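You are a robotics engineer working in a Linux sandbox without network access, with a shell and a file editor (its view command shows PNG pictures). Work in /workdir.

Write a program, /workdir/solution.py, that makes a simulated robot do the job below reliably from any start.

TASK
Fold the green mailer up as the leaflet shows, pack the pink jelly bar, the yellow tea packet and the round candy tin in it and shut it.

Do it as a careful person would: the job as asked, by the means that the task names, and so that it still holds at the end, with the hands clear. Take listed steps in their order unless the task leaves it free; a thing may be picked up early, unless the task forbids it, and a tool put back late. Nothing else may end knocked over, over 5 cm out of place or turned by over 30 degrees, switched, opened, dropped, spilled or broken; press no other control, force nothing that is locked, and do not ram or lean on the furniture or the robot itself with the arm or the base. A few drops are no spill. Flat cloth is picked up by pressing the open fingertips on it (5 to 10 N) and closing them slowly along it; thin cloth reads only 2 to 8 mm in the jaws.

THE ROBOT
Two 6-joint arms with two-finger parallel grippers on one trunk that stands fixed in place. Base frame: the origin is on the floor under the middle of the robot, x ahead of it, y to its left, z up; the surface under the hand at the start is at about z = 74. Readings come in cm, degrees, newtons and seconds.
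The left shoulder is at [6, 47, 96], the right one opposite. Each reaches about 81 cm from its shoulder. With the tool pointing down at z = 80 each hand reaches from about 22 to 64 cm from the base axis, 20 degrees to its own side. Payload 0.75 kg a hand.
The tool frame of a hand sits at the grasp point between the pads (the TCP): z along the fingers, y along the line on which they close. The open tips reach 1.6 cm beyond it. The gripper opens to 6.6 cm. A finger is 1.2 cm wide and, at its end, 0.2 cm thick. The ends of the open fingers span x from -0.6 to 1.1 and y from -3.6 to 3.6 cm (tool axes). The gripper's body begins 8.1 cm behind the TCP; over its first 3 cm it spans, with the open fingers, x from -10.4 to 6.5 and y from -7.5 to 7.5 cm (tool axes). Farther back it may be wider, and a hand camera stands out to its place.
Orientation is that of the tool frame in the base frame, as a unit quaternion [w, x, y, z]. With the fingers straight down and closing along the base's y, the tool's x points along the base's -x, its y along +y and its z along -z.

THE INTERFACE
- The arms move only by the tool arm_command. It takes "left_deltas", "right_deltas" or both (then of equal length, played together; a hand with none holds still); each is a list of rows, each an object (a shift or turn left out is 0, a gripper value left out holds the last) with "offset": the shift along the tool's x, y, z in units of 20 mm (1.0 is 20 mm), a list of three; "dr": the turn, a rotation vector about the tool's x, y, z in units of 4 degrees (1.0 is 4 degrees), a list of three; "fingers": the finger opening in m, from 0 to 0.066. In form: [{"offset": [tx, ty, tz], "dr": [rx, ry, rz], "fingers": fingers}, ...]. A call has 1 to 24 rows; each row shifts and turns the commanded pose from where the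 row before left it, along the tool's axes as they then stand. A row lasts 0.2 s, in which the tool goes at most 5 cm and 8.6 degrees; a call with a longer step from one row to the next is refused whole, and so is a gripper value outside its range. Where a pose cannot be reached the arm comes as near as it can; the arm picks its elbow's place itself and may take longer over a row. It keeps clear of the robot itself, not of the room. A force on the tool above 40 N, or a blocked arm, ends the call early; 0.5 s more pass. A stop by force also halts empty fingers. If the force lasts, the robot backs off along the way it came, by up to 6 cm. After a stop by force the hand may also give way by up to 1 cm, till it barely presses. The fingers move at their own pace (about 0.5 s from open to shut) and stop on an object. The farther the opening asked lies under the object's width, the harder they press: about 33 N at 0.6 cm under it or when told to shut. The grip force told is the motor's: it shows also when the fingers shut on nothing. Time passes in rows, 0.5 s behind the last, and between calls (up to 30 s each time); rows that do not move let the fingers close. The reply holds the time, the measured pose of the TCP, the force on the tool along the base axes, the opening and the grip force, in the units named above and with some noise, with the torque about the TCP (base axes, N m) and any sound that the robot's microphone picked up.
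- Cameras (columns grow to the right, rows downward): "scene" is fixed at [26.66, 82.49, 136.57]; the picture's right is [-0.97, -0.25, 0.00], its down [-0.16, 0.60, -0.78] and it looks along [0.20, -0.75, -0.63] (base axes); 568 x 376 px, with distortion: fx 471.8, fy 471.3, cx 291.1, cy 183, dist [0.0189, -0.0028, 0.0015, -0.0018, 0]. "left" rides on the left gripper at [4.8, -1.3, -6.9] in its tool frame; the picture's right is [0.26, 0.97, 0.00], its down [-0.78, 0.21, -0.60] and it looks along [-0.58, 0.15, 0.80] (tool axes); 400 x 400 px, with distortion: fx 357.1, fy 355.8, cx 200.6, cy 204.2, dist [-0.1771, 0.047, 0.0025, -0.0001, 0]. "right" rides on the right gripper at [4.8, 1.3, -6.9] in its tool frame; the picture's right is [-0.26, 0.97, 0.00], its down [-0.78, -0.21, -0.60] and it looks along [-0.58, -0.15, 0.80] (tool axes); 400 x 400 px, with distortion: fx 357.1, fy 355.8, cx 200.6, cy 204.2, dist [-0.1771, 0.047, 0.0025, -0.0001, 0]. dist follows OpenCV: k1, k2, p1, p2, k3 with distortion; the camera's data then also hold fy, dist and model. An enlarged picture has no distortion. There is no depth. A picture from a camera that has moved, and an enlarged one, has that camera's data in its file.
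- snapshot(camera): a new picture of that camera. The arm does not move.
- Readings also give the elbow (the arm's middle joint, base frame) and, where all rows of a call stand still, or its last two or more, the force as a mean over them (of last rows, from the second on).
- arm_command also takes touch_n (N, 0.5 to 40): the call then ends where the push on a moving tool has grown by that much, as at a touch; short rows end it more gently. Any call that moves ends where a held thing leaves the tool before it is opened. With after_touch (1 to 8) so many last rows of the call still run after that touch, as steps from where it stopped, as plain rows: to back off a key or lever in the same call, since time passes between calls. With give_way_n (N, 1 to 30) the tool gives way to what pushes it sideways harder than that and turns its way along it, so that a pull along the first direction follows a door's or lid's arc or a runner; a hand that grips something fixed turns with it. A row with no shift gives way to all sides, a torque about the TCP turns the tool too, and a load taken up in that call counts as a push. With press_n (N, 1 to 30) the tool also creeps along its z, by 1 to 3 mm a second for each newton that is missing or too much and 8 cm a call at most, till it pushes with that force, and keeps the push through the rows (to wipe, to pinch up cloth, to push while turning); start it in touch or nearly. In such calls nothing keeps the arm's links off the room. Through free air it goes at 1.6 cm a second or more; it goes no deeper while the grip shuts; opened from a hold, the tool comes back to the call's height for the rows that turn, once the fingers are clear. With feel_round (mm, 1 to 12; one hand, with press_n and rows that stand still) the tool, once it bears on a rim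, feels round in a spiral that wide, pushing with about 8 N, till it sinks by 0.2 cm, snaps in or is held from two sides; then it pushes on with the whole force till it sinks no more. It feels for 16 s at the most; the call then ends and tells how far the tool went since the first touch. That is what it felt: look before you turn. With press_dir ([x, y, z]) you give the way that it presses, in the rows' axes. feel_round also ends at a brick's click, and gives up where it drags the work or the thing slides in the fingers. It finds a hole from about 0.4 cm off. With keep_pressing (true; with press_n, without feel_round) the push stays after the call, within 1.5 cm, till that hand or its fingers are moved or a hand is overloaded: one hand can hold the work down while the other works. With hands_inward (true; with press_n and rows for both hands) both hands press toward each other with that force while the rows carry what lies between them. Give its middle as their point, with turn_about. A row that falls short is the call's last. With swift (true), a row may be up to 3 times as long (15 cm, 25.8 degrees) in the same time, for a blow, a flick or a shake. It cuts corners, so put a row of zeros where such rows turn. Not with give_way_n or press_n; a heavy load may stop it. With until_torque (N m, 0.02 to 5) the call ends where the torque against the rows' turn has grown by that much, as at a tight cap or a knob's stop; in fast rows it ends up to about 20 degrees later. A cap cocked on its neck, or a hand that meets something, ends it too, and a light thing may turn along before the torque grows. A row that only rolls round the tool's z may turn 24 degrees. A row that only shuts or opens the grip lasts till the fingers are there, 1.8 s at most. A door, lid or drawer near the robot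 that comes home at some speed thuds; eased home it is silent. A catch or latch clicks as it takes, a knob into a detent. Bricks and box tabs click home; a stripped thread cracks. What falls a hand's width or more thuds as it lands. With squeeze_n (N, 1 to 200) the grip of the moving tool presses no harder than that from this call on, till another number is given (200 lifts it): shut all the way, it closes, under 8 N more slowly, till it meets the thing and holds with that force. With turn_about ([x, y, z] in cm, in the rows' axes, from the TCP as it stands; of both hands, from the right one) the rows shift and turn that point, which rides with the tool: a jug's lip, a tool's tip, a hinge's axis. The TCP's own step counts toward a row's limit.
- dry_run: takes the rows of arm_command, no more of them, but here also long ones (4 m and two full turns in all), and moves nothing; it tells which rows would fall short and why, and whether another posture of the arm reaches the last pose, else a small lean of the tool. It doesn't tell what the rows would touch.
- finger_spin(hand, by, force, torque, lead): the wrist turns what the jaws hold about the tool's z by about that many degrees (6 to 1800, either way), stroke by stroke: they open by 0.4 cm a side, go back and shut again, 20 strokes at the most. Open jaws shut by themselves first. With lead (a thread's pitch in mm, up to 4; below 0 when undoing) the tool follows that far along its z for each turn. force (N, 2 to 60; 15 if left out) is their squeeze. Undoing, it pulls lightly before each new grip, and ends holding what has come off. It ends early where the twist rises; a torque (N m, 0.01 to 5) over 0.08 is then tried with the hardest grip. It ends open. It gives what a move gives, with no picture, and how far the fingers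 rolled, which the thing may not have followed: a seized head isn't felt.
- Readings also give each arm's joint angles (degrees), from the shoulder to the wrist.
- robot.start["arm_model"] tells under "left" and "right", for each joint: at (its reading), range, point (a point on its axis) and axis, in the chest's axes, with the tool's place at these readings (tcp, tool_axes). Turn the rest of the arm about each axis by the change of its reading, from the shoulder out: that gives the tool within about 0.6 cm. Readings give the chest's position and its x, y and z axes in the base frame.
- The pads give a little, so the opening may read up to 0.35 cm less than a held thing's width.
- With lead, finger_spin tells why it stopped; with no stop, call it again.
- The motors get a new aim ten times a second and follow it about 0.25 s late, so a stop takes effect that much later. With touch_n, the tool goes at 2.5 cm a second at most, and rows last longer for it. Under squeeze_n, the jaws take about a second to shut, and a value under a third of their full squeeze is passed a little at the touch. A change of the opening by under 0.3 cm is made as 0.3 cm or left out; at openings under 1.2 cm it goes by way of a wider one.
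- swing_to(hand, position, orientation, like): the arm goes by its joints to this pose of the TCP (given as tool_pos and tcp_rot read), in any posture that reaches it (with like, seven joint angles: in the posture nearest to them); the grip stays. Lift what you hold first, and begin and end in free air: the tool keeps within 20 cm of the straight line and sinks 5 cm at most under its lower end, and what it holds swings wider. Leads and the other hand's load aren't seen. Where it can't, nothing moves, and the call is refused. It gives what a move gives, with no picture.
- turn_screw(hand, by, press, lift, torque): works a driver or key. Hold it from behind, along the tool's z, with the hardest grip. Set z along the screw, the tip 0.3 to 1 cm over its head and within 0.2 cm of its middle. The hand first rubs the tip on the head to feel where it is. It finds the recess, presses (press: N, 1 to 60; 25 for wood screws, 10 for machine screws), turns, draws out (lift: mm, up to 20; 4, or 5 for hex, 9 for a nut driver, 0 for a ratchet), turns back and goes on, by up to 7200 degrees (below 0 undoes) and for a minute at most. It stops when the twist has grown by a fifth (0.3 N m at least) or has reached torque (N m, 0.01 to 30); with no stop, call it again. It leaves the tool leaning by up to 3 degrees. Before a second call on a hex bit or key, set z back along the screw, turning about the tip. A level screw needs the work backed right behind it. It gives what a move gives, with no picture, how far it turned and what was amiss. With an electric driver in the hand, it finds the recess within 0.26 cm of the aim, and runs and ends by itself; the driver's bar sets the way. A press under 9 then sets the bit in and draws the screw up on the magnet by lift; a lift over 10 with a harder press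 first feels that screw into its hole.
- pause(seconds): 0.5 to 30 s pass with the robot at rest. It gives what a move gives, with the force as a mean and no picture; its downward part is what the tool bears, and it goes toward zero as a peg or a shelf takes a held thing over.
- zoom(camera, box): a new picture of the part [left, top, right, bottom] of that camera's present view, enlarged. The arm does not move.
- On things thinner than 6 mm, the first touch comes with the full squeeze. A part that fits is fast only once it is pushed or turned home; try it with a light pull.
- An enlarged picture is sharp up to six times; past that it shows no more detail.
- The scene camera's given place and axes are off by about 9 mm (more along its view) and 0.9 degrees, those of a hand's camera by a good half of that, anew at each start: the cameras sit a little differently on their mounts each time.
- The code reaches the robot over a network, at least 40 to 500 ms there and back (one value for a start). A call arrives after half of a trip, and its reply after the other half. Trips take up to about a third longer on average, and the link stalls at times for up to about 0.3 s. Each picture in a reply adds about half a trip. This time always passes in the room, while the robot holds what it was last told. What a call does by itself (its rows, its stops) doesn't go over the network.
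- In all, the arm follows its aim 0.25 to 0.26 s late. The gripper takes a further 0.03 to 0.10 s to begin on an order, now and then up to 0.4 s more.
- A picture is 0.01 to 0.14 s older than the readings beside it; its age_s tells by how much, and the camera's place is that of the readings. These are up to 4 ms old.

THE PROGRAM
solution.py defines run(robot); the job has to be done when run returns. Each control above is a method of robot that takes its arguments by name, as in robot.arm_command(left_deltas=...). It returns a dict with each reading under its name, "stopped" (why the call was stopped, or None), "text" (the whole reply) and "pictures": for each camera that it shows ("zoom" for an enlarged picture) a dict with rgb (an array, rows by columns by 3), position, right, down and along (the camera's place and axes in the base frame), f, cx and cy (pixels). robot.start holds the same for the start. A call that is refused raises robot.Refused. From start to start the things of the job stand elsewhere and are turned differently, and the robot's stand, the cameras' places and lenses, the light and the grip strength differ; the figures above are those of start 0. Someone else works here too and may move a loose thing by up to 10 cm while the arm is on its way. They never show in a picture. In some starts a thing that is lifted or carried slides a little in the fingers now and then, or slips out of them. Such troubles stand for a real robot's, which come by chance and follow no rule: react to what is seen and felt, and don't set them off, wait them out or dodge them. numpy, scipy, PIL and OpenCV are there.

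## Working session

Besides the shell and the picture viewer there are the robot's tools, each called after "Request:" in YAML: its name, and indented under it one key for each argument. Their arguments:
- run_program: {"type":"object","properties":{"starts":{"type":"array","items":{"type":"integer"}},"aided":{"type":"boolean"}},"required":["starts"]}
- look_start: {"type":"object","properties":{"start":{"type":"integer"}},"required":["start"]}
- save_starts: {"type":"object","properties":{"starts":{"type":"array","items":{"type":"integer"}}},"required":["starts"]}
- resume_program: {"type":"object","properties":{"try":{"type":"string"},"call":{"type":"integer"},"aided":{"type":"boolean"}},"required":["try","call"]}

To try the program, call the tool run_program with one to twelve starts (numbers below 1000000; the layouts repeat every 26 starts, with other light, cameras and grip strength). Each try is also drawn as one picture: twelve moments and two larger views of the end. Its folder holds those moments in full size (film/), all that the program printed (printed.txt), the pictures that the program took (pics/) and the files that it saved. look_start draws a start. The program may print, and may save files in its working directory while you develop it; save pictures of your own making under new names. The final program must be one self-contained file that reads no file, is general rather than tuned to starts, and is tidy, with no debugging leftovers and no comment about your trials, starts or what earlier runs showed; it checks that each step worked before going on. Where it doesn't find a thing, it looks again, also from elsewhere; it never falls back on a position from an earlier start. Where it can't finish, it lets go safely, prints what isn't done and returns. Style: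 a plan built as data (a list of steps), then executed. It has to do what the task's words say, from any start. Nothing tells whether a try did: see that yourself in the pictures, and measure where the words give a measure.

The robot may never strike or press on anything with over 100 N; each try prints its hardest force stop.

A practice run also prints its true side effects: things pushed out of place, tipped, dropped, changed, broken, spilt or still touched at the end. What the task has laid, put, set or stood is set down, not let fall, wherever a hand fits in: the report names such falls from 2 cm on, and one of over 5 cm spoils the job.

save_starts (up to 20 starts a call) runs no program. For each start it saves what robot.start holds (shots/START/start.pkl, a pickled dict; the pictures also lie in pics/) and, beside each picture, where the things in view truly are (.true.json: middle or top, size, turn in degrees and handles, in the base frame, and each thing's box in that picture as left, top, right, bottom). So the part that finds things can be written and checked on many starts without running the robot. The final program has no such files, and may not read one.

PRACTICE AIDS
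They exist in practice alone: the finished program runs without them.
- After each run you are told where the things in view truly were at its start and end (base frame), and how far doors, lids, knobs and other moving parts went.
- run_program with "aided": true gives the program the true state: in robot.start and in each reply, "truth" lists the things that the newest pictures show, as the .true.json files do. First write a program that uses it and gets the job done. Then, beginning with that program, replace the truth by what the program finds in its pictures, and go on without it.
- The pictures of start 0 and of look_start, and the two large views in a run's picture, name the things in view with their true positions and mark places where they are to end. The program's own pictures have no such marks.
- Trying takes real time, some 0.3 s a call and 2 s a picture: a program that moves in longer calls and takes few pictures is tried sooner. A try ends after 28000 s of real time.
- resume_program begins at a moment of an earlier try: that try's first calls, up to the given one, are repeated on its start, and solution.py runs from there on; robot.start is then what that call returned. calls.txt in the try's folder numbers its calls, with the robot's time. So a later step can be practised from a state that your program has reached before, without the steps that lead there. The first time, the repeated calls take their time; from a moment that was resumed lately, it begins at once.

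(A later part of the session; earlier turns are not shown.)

```bash
cd /workdir && ls && cat mk.sh && wc -l src/*.py
```

```text
devlib.py
f.sh
g.sh
l.sh
lg.sh
loc.py
localsim.py
mk.sh
mont.py
old
pics
rect.py
runs
shots
solution.py
src
start0
t_b.py
t_cal.py
t_cal2.py
t_l1.py
t_l2.py
t_l3.py
t_lay.py
t_r3.py
t_room.py
t_room2.py
t_slot.py
t_top.py
v
#!/bin/bash
cd /workdir/src; cat arm.py model.py motion.py cell.py vision.py dev.py $1 > ../solution.py
  124 src/arm.py
  287 src/cell.py
  178 src/dev.py
   52 src/ident.py
    5 src/kin0.py
  147 src/model.py
  185 src/motion.py
  241 src/ops.py
  116 src/vision.py
   43 src/x_1.py
   44 src/x_10.py
    8 src/x_11.py
   16 src/x_12.py
   13 src/x_13.py
   14 src/x_14.py
   12 src/x_15.py
   27 src/x_16.py
   16 src/x_17.py
   20 src/x_18.py
   12 src/x_19.py
   42 src/x_2.py
   21 src/x_20.py
   14 src/x_21.py
   26 src/x_22.py
    5 src/x_23.py
   38 src/x_3.py
   43 src/x_4.py
   22 src/x_5.py
   16 src/x_6.py
   10 src/x_7.py
   25 src/x_8.py
   14 src/x_9.py
   44 src/x_cal.py
 1880 total
```

```bash
cd /workdir && cat src/ops.py
```

```text
# A move is (hand, keys, options). With options None the hand travels through free air to its one key.
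def cos(a):
    return np.cos(np.radians(a))


def sin(a):
    return np.sin(np.radians(a))


def to(hand, k):
    return hand, [k], None


def along(hand, keys, **options):
    return hand, list(keys), options


def side_of(hand):
    return 1 if hand == "left" else -1


def holding(hand, k, force, moves):
    """These moves, while a fingertip presses the card down."""
    k = set_on(k, CARD, force)
    return [to(hand, moved(k, 2 * UP)), along(hand, [moved(k), k], step=0.8, rest=True), *moves,
            along(hand, [moved(k), moved(k, 2.2 * UP)], step=1.0)]


def on_wall(end, radius, angle, y, off=0.0):
    """A point by the front (end -1) or back (end 1) wall, off cm outside its plane."""
    return end * (5.15 + radius * cos(angle) + off * sin(angle)), y, CARD / 2 + radius * sin(angle) - off * cos(angle)


def front_grip(hand, y=4.5, lean=35, wall=98):
    return turned(mirror(key((-5.15, y, 2.8), -90, (0, lean)), side_of(hand)), (-5.15, 0, CARD / 2), (0, wall - 90, 0))


def back_grip(hand, wall):
    return turned(mirror(key((5.15, 6.7, 2.9), -90, (0, 55)), side_of(hand)), (5.15, 0, CARD / 2), (0, 90 - wall, 0))


def drawn_back(k, distance, opening):
    return moved(k, -distance * key_pose(k)[:3, 2], opening=opening)


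def pinch(hand, k):
    return [to(hand, moved(k, (-0.5, 0, 4.5), opening=4.5)),
            along(hand, [moved(k, (-0.8, 0, 0), opening=4.5), moved(k, opening=2), k, k, k], rest=True)]


def let_go(hand, k):
    return [along(hand, [k, moved(k, (-0.4, 0, 0), opening=4.5), moved(k, (-0.5, 0, 4.5), opening=4.5)])]


def lid_key(a, y=4.8, radius=11.8):
    return key(on_wall(1, radius, a, y), max(18 - a * 1.05, -92), (-15 + min(a, 60) * 0.25, 53 + min(a, 40) * 0.35), OPEN, 1)


def under_lid(grip):
    at = lid_key
    raised = turned(turned(grip, (25.9, 0, 0), (0, 9, 0)), (25.9, -6, 0), (4, 0, 0))
    return [to('left', moved(at(0, 14), 1.5 * UP)), along('right', [raised]),
            along('left', [at(1.5, 14), at(1.5, 9), at(2)]), along('right', [grip])]


def raise_back():
    at = lid_key
    return [along('left', [at(a) for a in (8, 18, 32, 48)], step=2), along('left', [at(a) for a in (63, 75, 88)], step=2),
            along('left', [at(a, 4) for a in (75, 55, 38)] + [at(36, 15)], step=3)]


def crease_back(rest):
    def at(a, y=3.8):
        return lid_key(a, y, 12.8)

    return [to('left', at(rest - 14, 15)), along('left', [at(rest - 14), at(rest + 5)], step=2),
            along('left', [at(a) for a in (60, 75, 90, 105, 120)], step=2), along('left', [at(a) for a in (132, 140)], step=2),
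            along('left', [at(147)], step=2),
            along('left', [at(a) for a in (125, 105, 85, 66)] + [at(66, 15)], step=3)]


HOLD_BACK = key((-1, -2.5, 0), 180, (-12, -38))
HOLD_STRIP = key((0, -15.5, 0), 90, (0, -42), OPEN)


def fold_in(hand, end, hinge, heights, leans, pivot, tilt, start, most, wide=3.3, give=0.0):
    """Sweep an ear or a wing inward, and squeeze it against the panel that it hangs on. That panel stands at
    the front (end -1) or back (end 1), tilted outward about a pivot this high, and gives way by so many cm."""
    def at(angle, radius, behind=None):
        height, lean = (np.interp(angle, (70, 165), ends) for ends in (heights, leans))
        depth = radius * sin(angle) - 0.2 * cos(angle) + give * np.interp(angle, (-10, 30, 55, 100), (0, 1, 0.75, 0))
        point = end * (5.15 - depth), hinge + radius * cos(angle) + 0.6 * sin(angle), height
        k = key(point, -90, (0, lean), 0 if behind is None else depth + 0.15 + behind, -end)
        return mirror(turned(k, (end * 5.15, 0, pivot), (0, end * tilt, 0)), side_of(hand))

    return [to(hand, at(start - 28, 5.4)),
            along(hand, [at(a, np.interp(a, (30, 100), (wide, 3.2))) for a in np.linspace(start - 24, 68, 5)], step=1.2),
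            along(hand, [at(72, (wide + 3.3) / 2, 1.2), at(100, 3.2, 0.9), at(125, 3.1, 0.5)], step=1.2),
            along(hand, [at(min(150, most), 2.9, 0.1)] + [at(most, 2.8, 0)] * 3, step=1.2),
            along(hand, [at(140, 3.0, 0.8), at(100, 3.3, 1.2), at(65 - 10 * give, 5.3, 1.2)], step=2)]


def fold_ear(hand, end, wall, start=0, most=169):
    return fold_in(hand, end, 8.0, (1.8, 2.8), (42, 57), CARD / 2, 90 - wall, start, most)


def fold_wing(hand, lid, start=0, most=163):
    return fold_in(hand, 1, 7.2, (10.6, 11.3), (62, 70), 5.95, -lid, start, most, 3.8, 0.8)


def rock(hand, grip, side, top=55):
    def at(angle):
        return turned(moved(grip, -0.2 * UP * (angle > 0)), (0, side * 8.33, 0), (-side * angle, 0, 0))

    return [along(hand, [at(a) for a in np.linspace(0, top, 7)[1:]], step=2), along(hand, [at(a) for a in np.linspace(top, 0, 5)[1:]], step=3)]


def strip_key(hand, y, z, lean, roll, opening=0, push=0):
    """The inner finger's tip by a side wall."""
    return mirror(key((-0.6, y, z), roll, (-4 - (roll + 174) / 15, lean), opening, 1, (0, 0, -push)), side_of(hand))


def astride(hand, y, z, outer_z, outer_y=8.45, push=0):
    lean = np.degrees(np.arctan2(z - outer_z, outer_y - y))
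    return strip_key(hand, y, z, lean, -172 + 0.6 * lean, np.hypot(z - outer_z, outer_y - y), push)


def raise_strip(hand):
    def at(angle, radius, lean):
        return strip_key(hand, 8.33 + radius * cos(angle), 0.15 + radius * sin(angle), lean, -174 + 1.8 * lean)

    return [to(hand, at(7, 14, 40)),
            along(hand, [at(8, 10.5, 40), at(25, 10, 42), at(45, 9.8, 40), at(65, 9.6, 35), at(85, 9.6, 28)], step=2)]


def roll_strip(hand):
    def at(angle, radius, lean, opening=0):
        return strip_key(hand, 8.0 + radius * cos(angle), 5.95 + radius * sin(angle), lean, -174 + 1.8 * lean, opening)

    return [along(hand, [at(110, 3.8, 24), at(135, 4.0, 15, 3), astride(hand, 4.2, 7.8, 7.0, 10.7),
                         astride(hand, 3.7, 6.4, 5.0, 9.9), astride(hand, 3.6, 5.8, 4.7, 8.6)], step=1.2),
            along(hand, [astride(hand, 3.7, 4.8, 4.1), astride(hand, 4.0, 3.6, 3.3), astride(hand, 4.5, 2.5, 2.5),
                         astride(hand, 5.2, 1.5, 1.7)], step=0.8)]


def close_strip(hand):
    return [along(hand, [astride(hand, 6.0, 1.7, 1.9), astride(hand, 6.8, 2.1, 2.2, 8.4), astride(hand, 7.5, 2.6, 2.6, 8.2),
                         astride(hand, 7.5, 2.8, 2.8, 8.2)], step=0.6)]


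def seat_tab(hand, opening=0.8):
    def at(z, push):
        return astride(hand, 7.9 - opening / 2, z, z, 7.9 + opening / 2, push)

    return [along(hand, [at(3.4, 0)] * 2), along(hand, [at(2.2, 8), at(1.4, 10)], step=0.4)]


def leave_strip(hand):
    return [along(hand, [astride(hand, 6.4, 2.6, 2.6, 9.6), astride(hand, 6.4, 8, 8, 9.6)], step=2)]


def on_lid(angle, s, y, off=0.0):
    """A point s cm from the lid's crease and off cm outside its plane; the lid stands upright at angle 0."""
    return 5.15 - s * sin(angle) + off * cos(angle), y, 5.95 + s * cos(angle) + off * sin(angle)


def open_lid(hand, start=0, end=-50):
    def at(angle, off=-0.4):
        return mirror(key(on_lid(angle, 8, 4.5, off), -130, (-30 - 0.3 * angle, 42)), side_of(hand))

    return [to(hand, at(start, -2.5)), along(hand, [at(a) for a in np.linspace(start, end, 5)], step=2),
            along(hand, [at(end / 2), at(0, -1)], step=3)]


def on_flap(lid, flap, d, y, off=0.0):
    x, _, z = on_lid(lid, 9.85, y)
    return x - d * sin(lid + flap) + off * cos(lid + flap), y, z + d * cos(lid + flap) + off * sin(lid + flap)


def fold_flap(hand, lid, most=112):
    def at(angle, y=4.2, opening=0):
        k = key((5.15, y, 5.95 + 9.85 + 2.8), 90, (0, 82), opening)
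        k = turned(turned(k, (5.15, 0, 5.95 + 9.85), (0, -angle, 0)), (5.15, 0, 5.95), (0, -lid, 0))
        return mirror(k, side_of(hand))

    back = 0.56 * most - 6
    return [to(hand, at(0, 9.5, 5)), along(hand, [at(0, opening=5), at(0, opening=2), at(0), at(0)], rest=True),
            along(hand, [at(a) for a in np.linspace(0, most, 9)[1:]]),
            along(hand, [at(a) for a in np.linspace(most, back, 4)[1:]] + [at(back, opening=3), at(back, 9.5, 3)], step=2)]


def lid_grip(hand, lid, flap, d=3.0, s=6.5, off=0.15, y=0.5):
    """One fingertip on the flap and the other on the lid."""
    front, back = np.array(on_flap(lid, flap, d, y, off)), np.array(on_lid(lid, s, y, off))
    x, _, z = back - front
    k = key(front, -90, (0, 20), np.hypot(x, z), -1)
    return mirror(turned(k, front, (0, -np.degrees(np.arctan2(z, x)), 0)), side_of(hand))


def side_grip(hand):
    return mirror(key((-0.8, 8.0, 4.0), 180, (-38, 0)), side_of(hand))


def take_side(hand):
    k = side_grip(hand)
    return [to(hand, drawn_back(k, 5.5, 3.8)), along(hand, [moved(k, opening=3.8), moved(k, opening=2), k, k], rest=True)]


def leave_side(hand, k):
    return [along(hand, [k, moved(k, opening=3), drawn_back(k, 5.5, 3)])]


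def tip_lid(hand, lid, flap, most=124):
    def at(*place, **options):
        return lid_grip(hand, *place, **options)

    return [to(hand, at(lid, flap, 3.0, 8.0, 1.3)),
            along(hand, [at(lid, flap, 3.2, 7.8), at(lid + 14, flap + 8, 3.2, 7.4), at(14, 85, 3.2, 6.8)], step=1.0),
            along(hand, [at(20, 105, 3.2, 6.6), at(25, most, 3.2, 6.6), at(26, most, 3.2, 6.6)], step=1.0)]


def shut_lid(hand, most=124):
    def at(*place, **options):
        return lid_grip(hand, *place, **options)

    return [along(hand, [at(a, most, 3.2, 6.6) for a in (34, 42, 50)], step=1.0),
            along(hand, [at(58, most, 3.1, 6.6), at(64, most, 3.0, 6.4), at(69, most - 6, 2.4, 6.4)], step=0.8),
            along(hand, [at(73, 104, 1.2, 6.6), moved(at(76, 100, 0.0, 7.0), (-0.4, 0, 0.3))], step=0.8)]


def press_lid(hand, lid):
    def at(angle, off=0.15, push=0):
        return mirror(key(on_lid(angle, 8, 0.5, off), -90, (0, 20), 0, 0, (0, 0, -push)), side_of(hand))

    return [along(hand, [at(lid)] * 2), along(hand, [at(85), at(92, push=3), at(93, push=5)], step=0.6), along(hand, [at(90), at(90, 4)])]


def item_key(y, z, opening):
    return key((1.2, y, z), 180, (-22, 0), opening)
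```

```bash
cd /workdir && cat src/cell.py
```

```text
# A key is one pose of a hand in the mailer's frame: the place of a fingertip (finger -1 or 1; 0 is midway between
# them), the hand's roll and lean, the opening, and the force with which the tip pushes.
POINT, ROLL, LEAN, OPENING, FINGER, PUSH = slice(0, 3), 3, slice(4, 6), 6, 7, slice(8, 11)
OPEN = 6.6


def key(point, roll=0, lean=(0, 0), opening=0, finger=0, push=(0, 0, 0)):
    return np.array([*point, roll, *lean, opening, finger, *push], float)


def moved(k, shift=(0, 0, 0), push=(0, 0, 0), opening=None):
    return key(k[POINT] + shift, k[ROLL], k[LEAN], k[OPENING] if opening is None else opening, k[FINGER], push)


def mirror(k, side):
    return k * [1, side, 1, side, 1, side, 1, side, 1, side, 1]


def key_pose(k):
    R = tool_axes(k[ROLL], k[LEAN])
    return frame(R, k[POINT] - R @ (TIP + [0, k[FINGER] * k[OPENING] / 2, 0]))


def carried(k, T):
    """The key after a rigid motion."""
    axes = T[:3, :3] @ tool_axes(k[ROLL], k[LEAN])
    lean = np.degrees(np.arccos(min(-axes[2, 2], 1))) * unit(1e-9 - axes[:2, 2])
    rest = tool_axes(k[ROLL], lean).T @ axes
    return key(apply(T, k[POINT]), k[ROLL] - np.degrees(np.arctan2(rest[1, 0], rest[0, 0])), lean,
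               k[OPENING], k[FINGER], k[PUSH])


def turned(k, point, turn):
    """The key turned about a point by a rotation vector (degrees)."""
    R = rot(np.radians(turn))
    return carried(k, frame(R, point - R @ point))


def set_on(k, level, force=0):
    """The key raised or lowered till the fingers bear on this level."""
    lowest = apply(key_pose(k), np.vstack(hand_hulls("left", k[OPENING])[:2]))[:, 2].min()
    return moved(k, (0, 0, level - lowest), (0, 0, -force))


def between(a, b, step, turn):
    count = int(max(np.linalg.norm(b[POINT] - a[POINT]) / step, gap(key_pose(a), key_pose(b))[1] / turn,
                    abs(b[ROLL] - a[ROLL]) / turn, abs(b[OPENING] - a[OPENING]) / 1.6,
                    np.abs(b[PUSH] - a[PUSH]).max() / 6)) + 1
    return [a + (b - a) * (k + 1) / count for k in range(count)]


def standing(place):
    """The mailer's frame for a place on the table (x, y, heading)."""
    return frame(rz(np.radians(place[2])), (*place[:2], TABLE_Z))


def other(hand):
    return HANDS[hand == "left"]


class Cell:
    """Both arms, what is known of the things on the table, and moves among them."""

    HOME = {"left": frame(tool_axes(0), (24, 52, 96)), "right": frame(tool_axes(0), (28, -30, 100))}

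    def __init__(self, robot):
        self.robot = robot
        self.arms = Arms(robot)
        self.box = np.eye(4)
        self.folds = {}
        self.things = {}
        self.keys = {}
        self.leaflet_x = 59.0

    def obstacles(self, hand):
        frames = panel_frames(self.folds, self.box)
        arm = self.arms[other(hand)]
        elbow, wrist, pose = arm.kin.links(arm.q + arm.offset)
        forearm = np.linspace(wrist, elbow, 12)[:, None] + 4 * np.vstack([np.eye(3), -np.eye(3)])
        body = apply(pose, hand_shape(arm.hand, round(arm.opening))[2])
        return np.vstack([apply(frames[name], points) for name, points in CARD_POINTS.items()]
                         + [body, forearm.reshape(-1, 3), *self.things.values()])

    def clearance(self, hand, pose, opening, cloud):
        planes, corners, _ = hand_shape(hand, round(2 * opening) / 2)
        local = apply(inverse(pose), cloud)
        local = local[(np.abs(local - [-2.5, 0, -9]) < [13, 11, 14]).all(axis=1)]
        x, _, z = apply(pose, corners).T
        gaps = [3.0, z.min() - TABLE_Z, (self.leaflet_x + 0.3 * (z - TABLE_Z) - x).min()]
        if len(local):
            gaps += [(local @ part[:, :3].T + part[:, 3]).max(axis=1).min() for part in planes]
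        return min(gaps)

    def route(self, hand, goal, opening):
        """Joint paths through free air from where the hand is to a pose: away, across, and in."""
        arm, cloud = self.arms[hand], self.obstacles(hand)
        ends = [arm.q + arm.offset, arm.kin.solve(goal)]
        if not arm.allows(ends[1], opening):
            raise Trouble(f"the {hand} hand does not reach")
        openings = [arm.opening, opening]

        def stretch(a, b):
            fine = [arm.kin.pose(a + (b - a) * t) for t in np.linspace(0, 1, 5)]
            count = int(4 * max(max(d / 3.8, t / 7.6) for d, t in map(gap, fine, fine[1:]))) + 1
            return list(np.linspace(a, b, count + 1)[1:])

        def free(a, b, widths, margins):
            count = 2 * len(stretch(a, b))
            for t in np.random.default_rng(0).permutation(count) + 1:
                q = a + (b - a) * t / count
                margin = margins[0] + (margins[1] - margins[0]) * t / count
                if any(not arm.allows(q, w) or self.clearance(hand, arm.kin.pose(q), w, cloud) < margin for w in widths):
                    return False
            return True

        gates = []
        for q, width in zip(ends, openings):
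            pose = arm.kin.pose(q)
            near = min(self.clearance(hand, pose, width, cloud) - 0.3, 1.2)
            inward = unit((arm.kin.shoulder - pose[:3, 3]) * [1, 1, 0])
            shifts = [UP * up - pose[:3, 2] * back + inward * pull
                      for up, back, pull in product((0, 2.5, 6, 11, 17), (0, 3, 8), (0, 6))]
            tries = [(np.linalg.norm(s), arm.kin.solve(frame(pose[:3, :3], pose[:3, 3] + s))) for s in shifts]
            gates.append([(cost, gate) for cost, gate in tries
                          if arm.allows(gate, width) and free(q, gate, [width], (min(near, 0.3), 1.2))])
        pairs = sorted(product(*gates), key=lambda pair: pair[0][0] + pair[1][0])
        for middle in ([], [arm.kin.solve(self.HOME[hand])]):
            for (_, first), (_, last) in pairs:
                stops = [first, *middle, last]
                if all(free(a, b, set(openings), (1.2, 1.2)) for a, b in zip(stops, stops[1:])):
                    away = stretch(ends[0], first) if first is not ends[0] else []
                    across = sum((stretch(a, b) for a, b in zip(stops, stops[1:])), [])
                    path = away + across + stretch(last, ends[1])
                    return [arm.kin.pose(q) for q in path], [openings[0]] * len(away) + [opening]
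        raise Trouble(f"the {hand} hand finds no free way")

    def reach(self, hand, pose, opening):
        self.arms.settle(hand)
        path, openings = self.route(hand, pose, opening)
        self.arms.play({hand: path}, {hand: openings}, free=True)

    def travel(self, hand, k):
        self.reach(hand, self.box @ key_pose(k), k[OPENING])
        self.keys[hand] = k

    def park(self, hand, opening=OPEN):
        self.reach(hand, self.HOME[hand], opening)

    def follow(self, hand, keys, step=1.5, turn=7.5, grip=None, rest=False, **options):
        """Move from the hand's last key through these, pushing as they say."""
        rows = []
        for k in keys:
            rows += between(self.keys[hand], k, step, turn)
            self.keys[hand] = k
        self.arms.play({hand: [self.box @ key_pose(k) for k in rows]},
                       {hand: [k[OPENING] for k in rows] if grip is None else grip},
                       {hand: [(apply(self.box, k[POINT]), self.box[:3, :3] @ k[PUSH]) for k in rows]}, rest, **options)

    def regrip(self, hand):
        """Note where a gripping hand truly is on the mailer."""
        k = self.keys[hand]
        self.keys[hand] = carried(k, inverse(self.box) @ self.arms[hand].true @ inverse(key_pose(k)))
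        return self.keys[hand]

    def play(self, moves):
        for hand, keys, options in moves:
            if options is None:
                self.travel(hand, keys[0])
            else:
                self.follow(hand, keys, **options)

    def room(self, moves, places, detail=False):
        """For each place of the mailer (x, y, heading), the least room (cm) that these moves would have."""
        boxes = np.array([standing(place) for place in places])

        def placed(points):
            x, y = (boxes[:, :2, :2] @ points[:, :2].T + places[:, :2, None]).transpose(1, 0, 2)
            return x, y, points[:, 2] + TABLE_Z

        def off_board(x, y, z):
            u, v = (np.abs(row[0] * x + row[1] * y + row[3]) for row in inverse(self.board)[:2])
            return np.minimum(np.maximum(np.maximum(u - 6, v - 12.5), z - TABLE_Z - 1),
                              np.maximum(np.maximum(u - 4, v - 11), z - TABLE_Z - 2.8)).min(axis=1)

        frames = panel_frames(self.folds)
        x, y, z = placed(np.vstack([apply(frames[name], np.insert(PANELS[name][3], 2, 0, axis=1)) for name in NAMES]))
        rooms = {'card-body': np.maximum(x - 17.5, z - 84).min(axis=1), 'card-leaflet': (self.leaflet_x + 0.3 * (z - TABLE_Z) - x).min(axis=1) + 1,
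                 'card-board': off_board(x, y, z) - 0.5, 'edge': places[:, 0] - self.table_x - 3}
        for hand in HANDS:
            arm = self.arms[hand]
            keys = []
            for mover, stops, options in moves:
                for k in stops if mover == hand else ():
                    keys += [k] if options is None or not keys else between(keys[-1], k, 6, 15)
            keys = np.array(keys)
            if not len(keys):
                continue
            poses = np.array([key_pose(k) for k in keys])
            q, spare = arm.kin.solve_all(boxes[:, None] @ poses)
            q = np.degrees(q - arm.offset)
            rooms[hand + '-reach'] = np.minimum((spare - 1) / 1.5, (68.5 - q[..., 1]) / 2).min(axis=1)
            rooms[hand + '-roll'] = (170 - np.abs(q[..., [3, 5]]).max(axis=(1, 2))) / 5
            rooms[hand + '-pitch'] = np.minimum(q[..., 4] - 8, 120 - q[..., 4]).min(axis=1) / 3
            points = np.vstack([apply(pose, hand_shape(hand, round(k[OPENING]))[1]) for pose, k in zip(poses, keys)])
            x, y, z = placed(points[points[:, 2] < 14])
            rooms[hand + '-body'] = np.maximum(x - 18.4, z - 84.4).min(axis=1)
            rooms[hand + '-leaflet'] = (self.leaflet_x + 0.3 * (z - TABLE_Z) - x).min(axis=1)
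            rooms[hand + '-board'] = off_board(x, y, z)
            pressing = keys[keys[:, PUSH][:, 2] < 0]
            if len(pressing):
                rooms[hand + '-edge'] = placed(pressing[:, POINT])[0].min(axis=1) - self.table_x + 1
        return rooms if detail else np.min(list(rooms.values()), axis=0)

    def place(self):
        return np.array([*self.box[:2, 3], np.degrees(np.arctan2(self.box[1, 0], self.box[0, 0]))])

    def slide(self, place):
        """Press the flat blank with a fingertip of each hand and draw it to a place."""
        start = self.place()
        places = np.linspace(start, place, int(np.linalg.norm((place - start) / [1.2, 1.2, 4])) + 2)
        for step in places[1:-1]:
            x = apply(standing((0, 0, step[2])), np.vstack(list(CARD_POINTS.values())))[:, 0]
            step[0] = min(max(step[0], 17.5 - x.min()), self.leaflet_x + 0.3 - x.max())
        paths = {}
        for hand, side, lean in (("left", 1, 10), ("right", -1, 30)):
            arm = self.arms[hand]
            for x, y in ((0, 11), (3, 11), (8, 10), (0, 17), (15, 6)):
                k = set_on(key((0, 0, 0), 0, (5, side * lean)), CARD)
                points = np.array([apply(standing(step), (x, side * y, 0)) for step in places])
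                points += 0.03 * (points - points[0])
                poses = [frame(p=point) @ key_pose(k) for point in points]
                if points[:, 0].min() > self.table_x + 1.5 and all(arm.allows(arm.kin.solve(pose), 0) for pose in poses):
                    paths[hand] = poses, points
                    break
            else:
                raise Trouble(f"the {hand} hand finds no place to draw the mailer by")
        for hand, (poses, _) in paths.items():
            self.reach(hand, frame(p=2 * UP) @ poses[0], 0)
        hands = list(paths)

        def go(rows, forces):
            self.arms.play(rows, None, {hand: [(apply(pose, TIP), force) for pose, force in zip(rows[hand], forces[hand])]
                                        for hand in hands}, rest=False)

        go({hand: [frame(p=UP) @ paths[hand][0][0]] + [paths[hand][0][0]] * 4 for hand in hands},
           {hand: np.outer((0, 0, 5, 9, 9), -UP) for hand in hands})
        rows = {hand: paths[hand][0][1:] for hand in hands}
        pulls = {hand: [4 * unit(step + 1e-6) - 9 * UP for step in np.diff(paths[hand][1], axis=0)] for hand in hands}
        for _ in range(3):
            go(rows, pulls)
            misses = {hand: (apply(paths[hand][0][-1], TIP) - apply(self.arms[hand].true, TIP)) * [1, 1, 0] for hand in hands}
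            if max(map(np.linalg.norm, misses.values())) < 0.4:
                break
            rows = {hand: [frame(p=misses[hand]) @ rows[hand][-1]] * 3 for hand in hands}
            pulls = {hand: pulls[hand][-1:] * 3 for hand in hands}
        go({hand: [frame(p=up * UP) @ self.arms[hand].true for up in (0, 0, 1, 2)] for hand in hands},
           {hand: np.outer((6, 0, 0, 0), -UP) for hand in hands})
        self.box = standing(place)

    def drag(self, hand, place, followed=False):
        """Draw the mailer to a place with the hand that grips it; the other hand may keep its place on it."""
        start = self.place()
        places = np.linspace(start, place, int(np.linalg.norm((place - start) / [1.5, 1.5, 5])) + 2)
        self.arms.play({h: [standing(step) @ key_pose(moved(self.keys[h], 0.3 * UP)) for step in places]
                        + [standing(place) @ key_pose(self.keys[h])] for h in (HANDS if followed else [hand])})
        self.box = standing(place)

    def spot(self, moves, enough=3.0):
        """A place near the mailer's present one where these moves have room."""
        here = self.place()
        places = np.array(list(product(np.arange(26, 49, 2.0), np.arange(0, 30, 3.0), range(-50, 51, 10))))
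        for fine in (False, True):
            places = np.vstack([here, places])
            effort = np.linalg.norm((places - here) / [1, 1, 4], axis=1)
            worth = np.minimum(self.room(moves, places), enough) - 0.03 * effort
            best = places[np.argsort(-worth)[:4]]
            places = (best[:, None] + list(product((-1, 0, 1), (-1.5, 0, 1.5), (-5, 0, 5)))).reshape(-1, 3)
        return best[0]

    def bring(self, hand, moves, followed=False):
        """With the hand that grips it, bring the mailer to where these moves have room."""
        place = self.spot([to(h, self.keys[h]) for h in (HANDS if followed else [hand])] + moves)
        if np.any(place != self.place()):
            self.drag(hand, place, followed)
        self.look()
```

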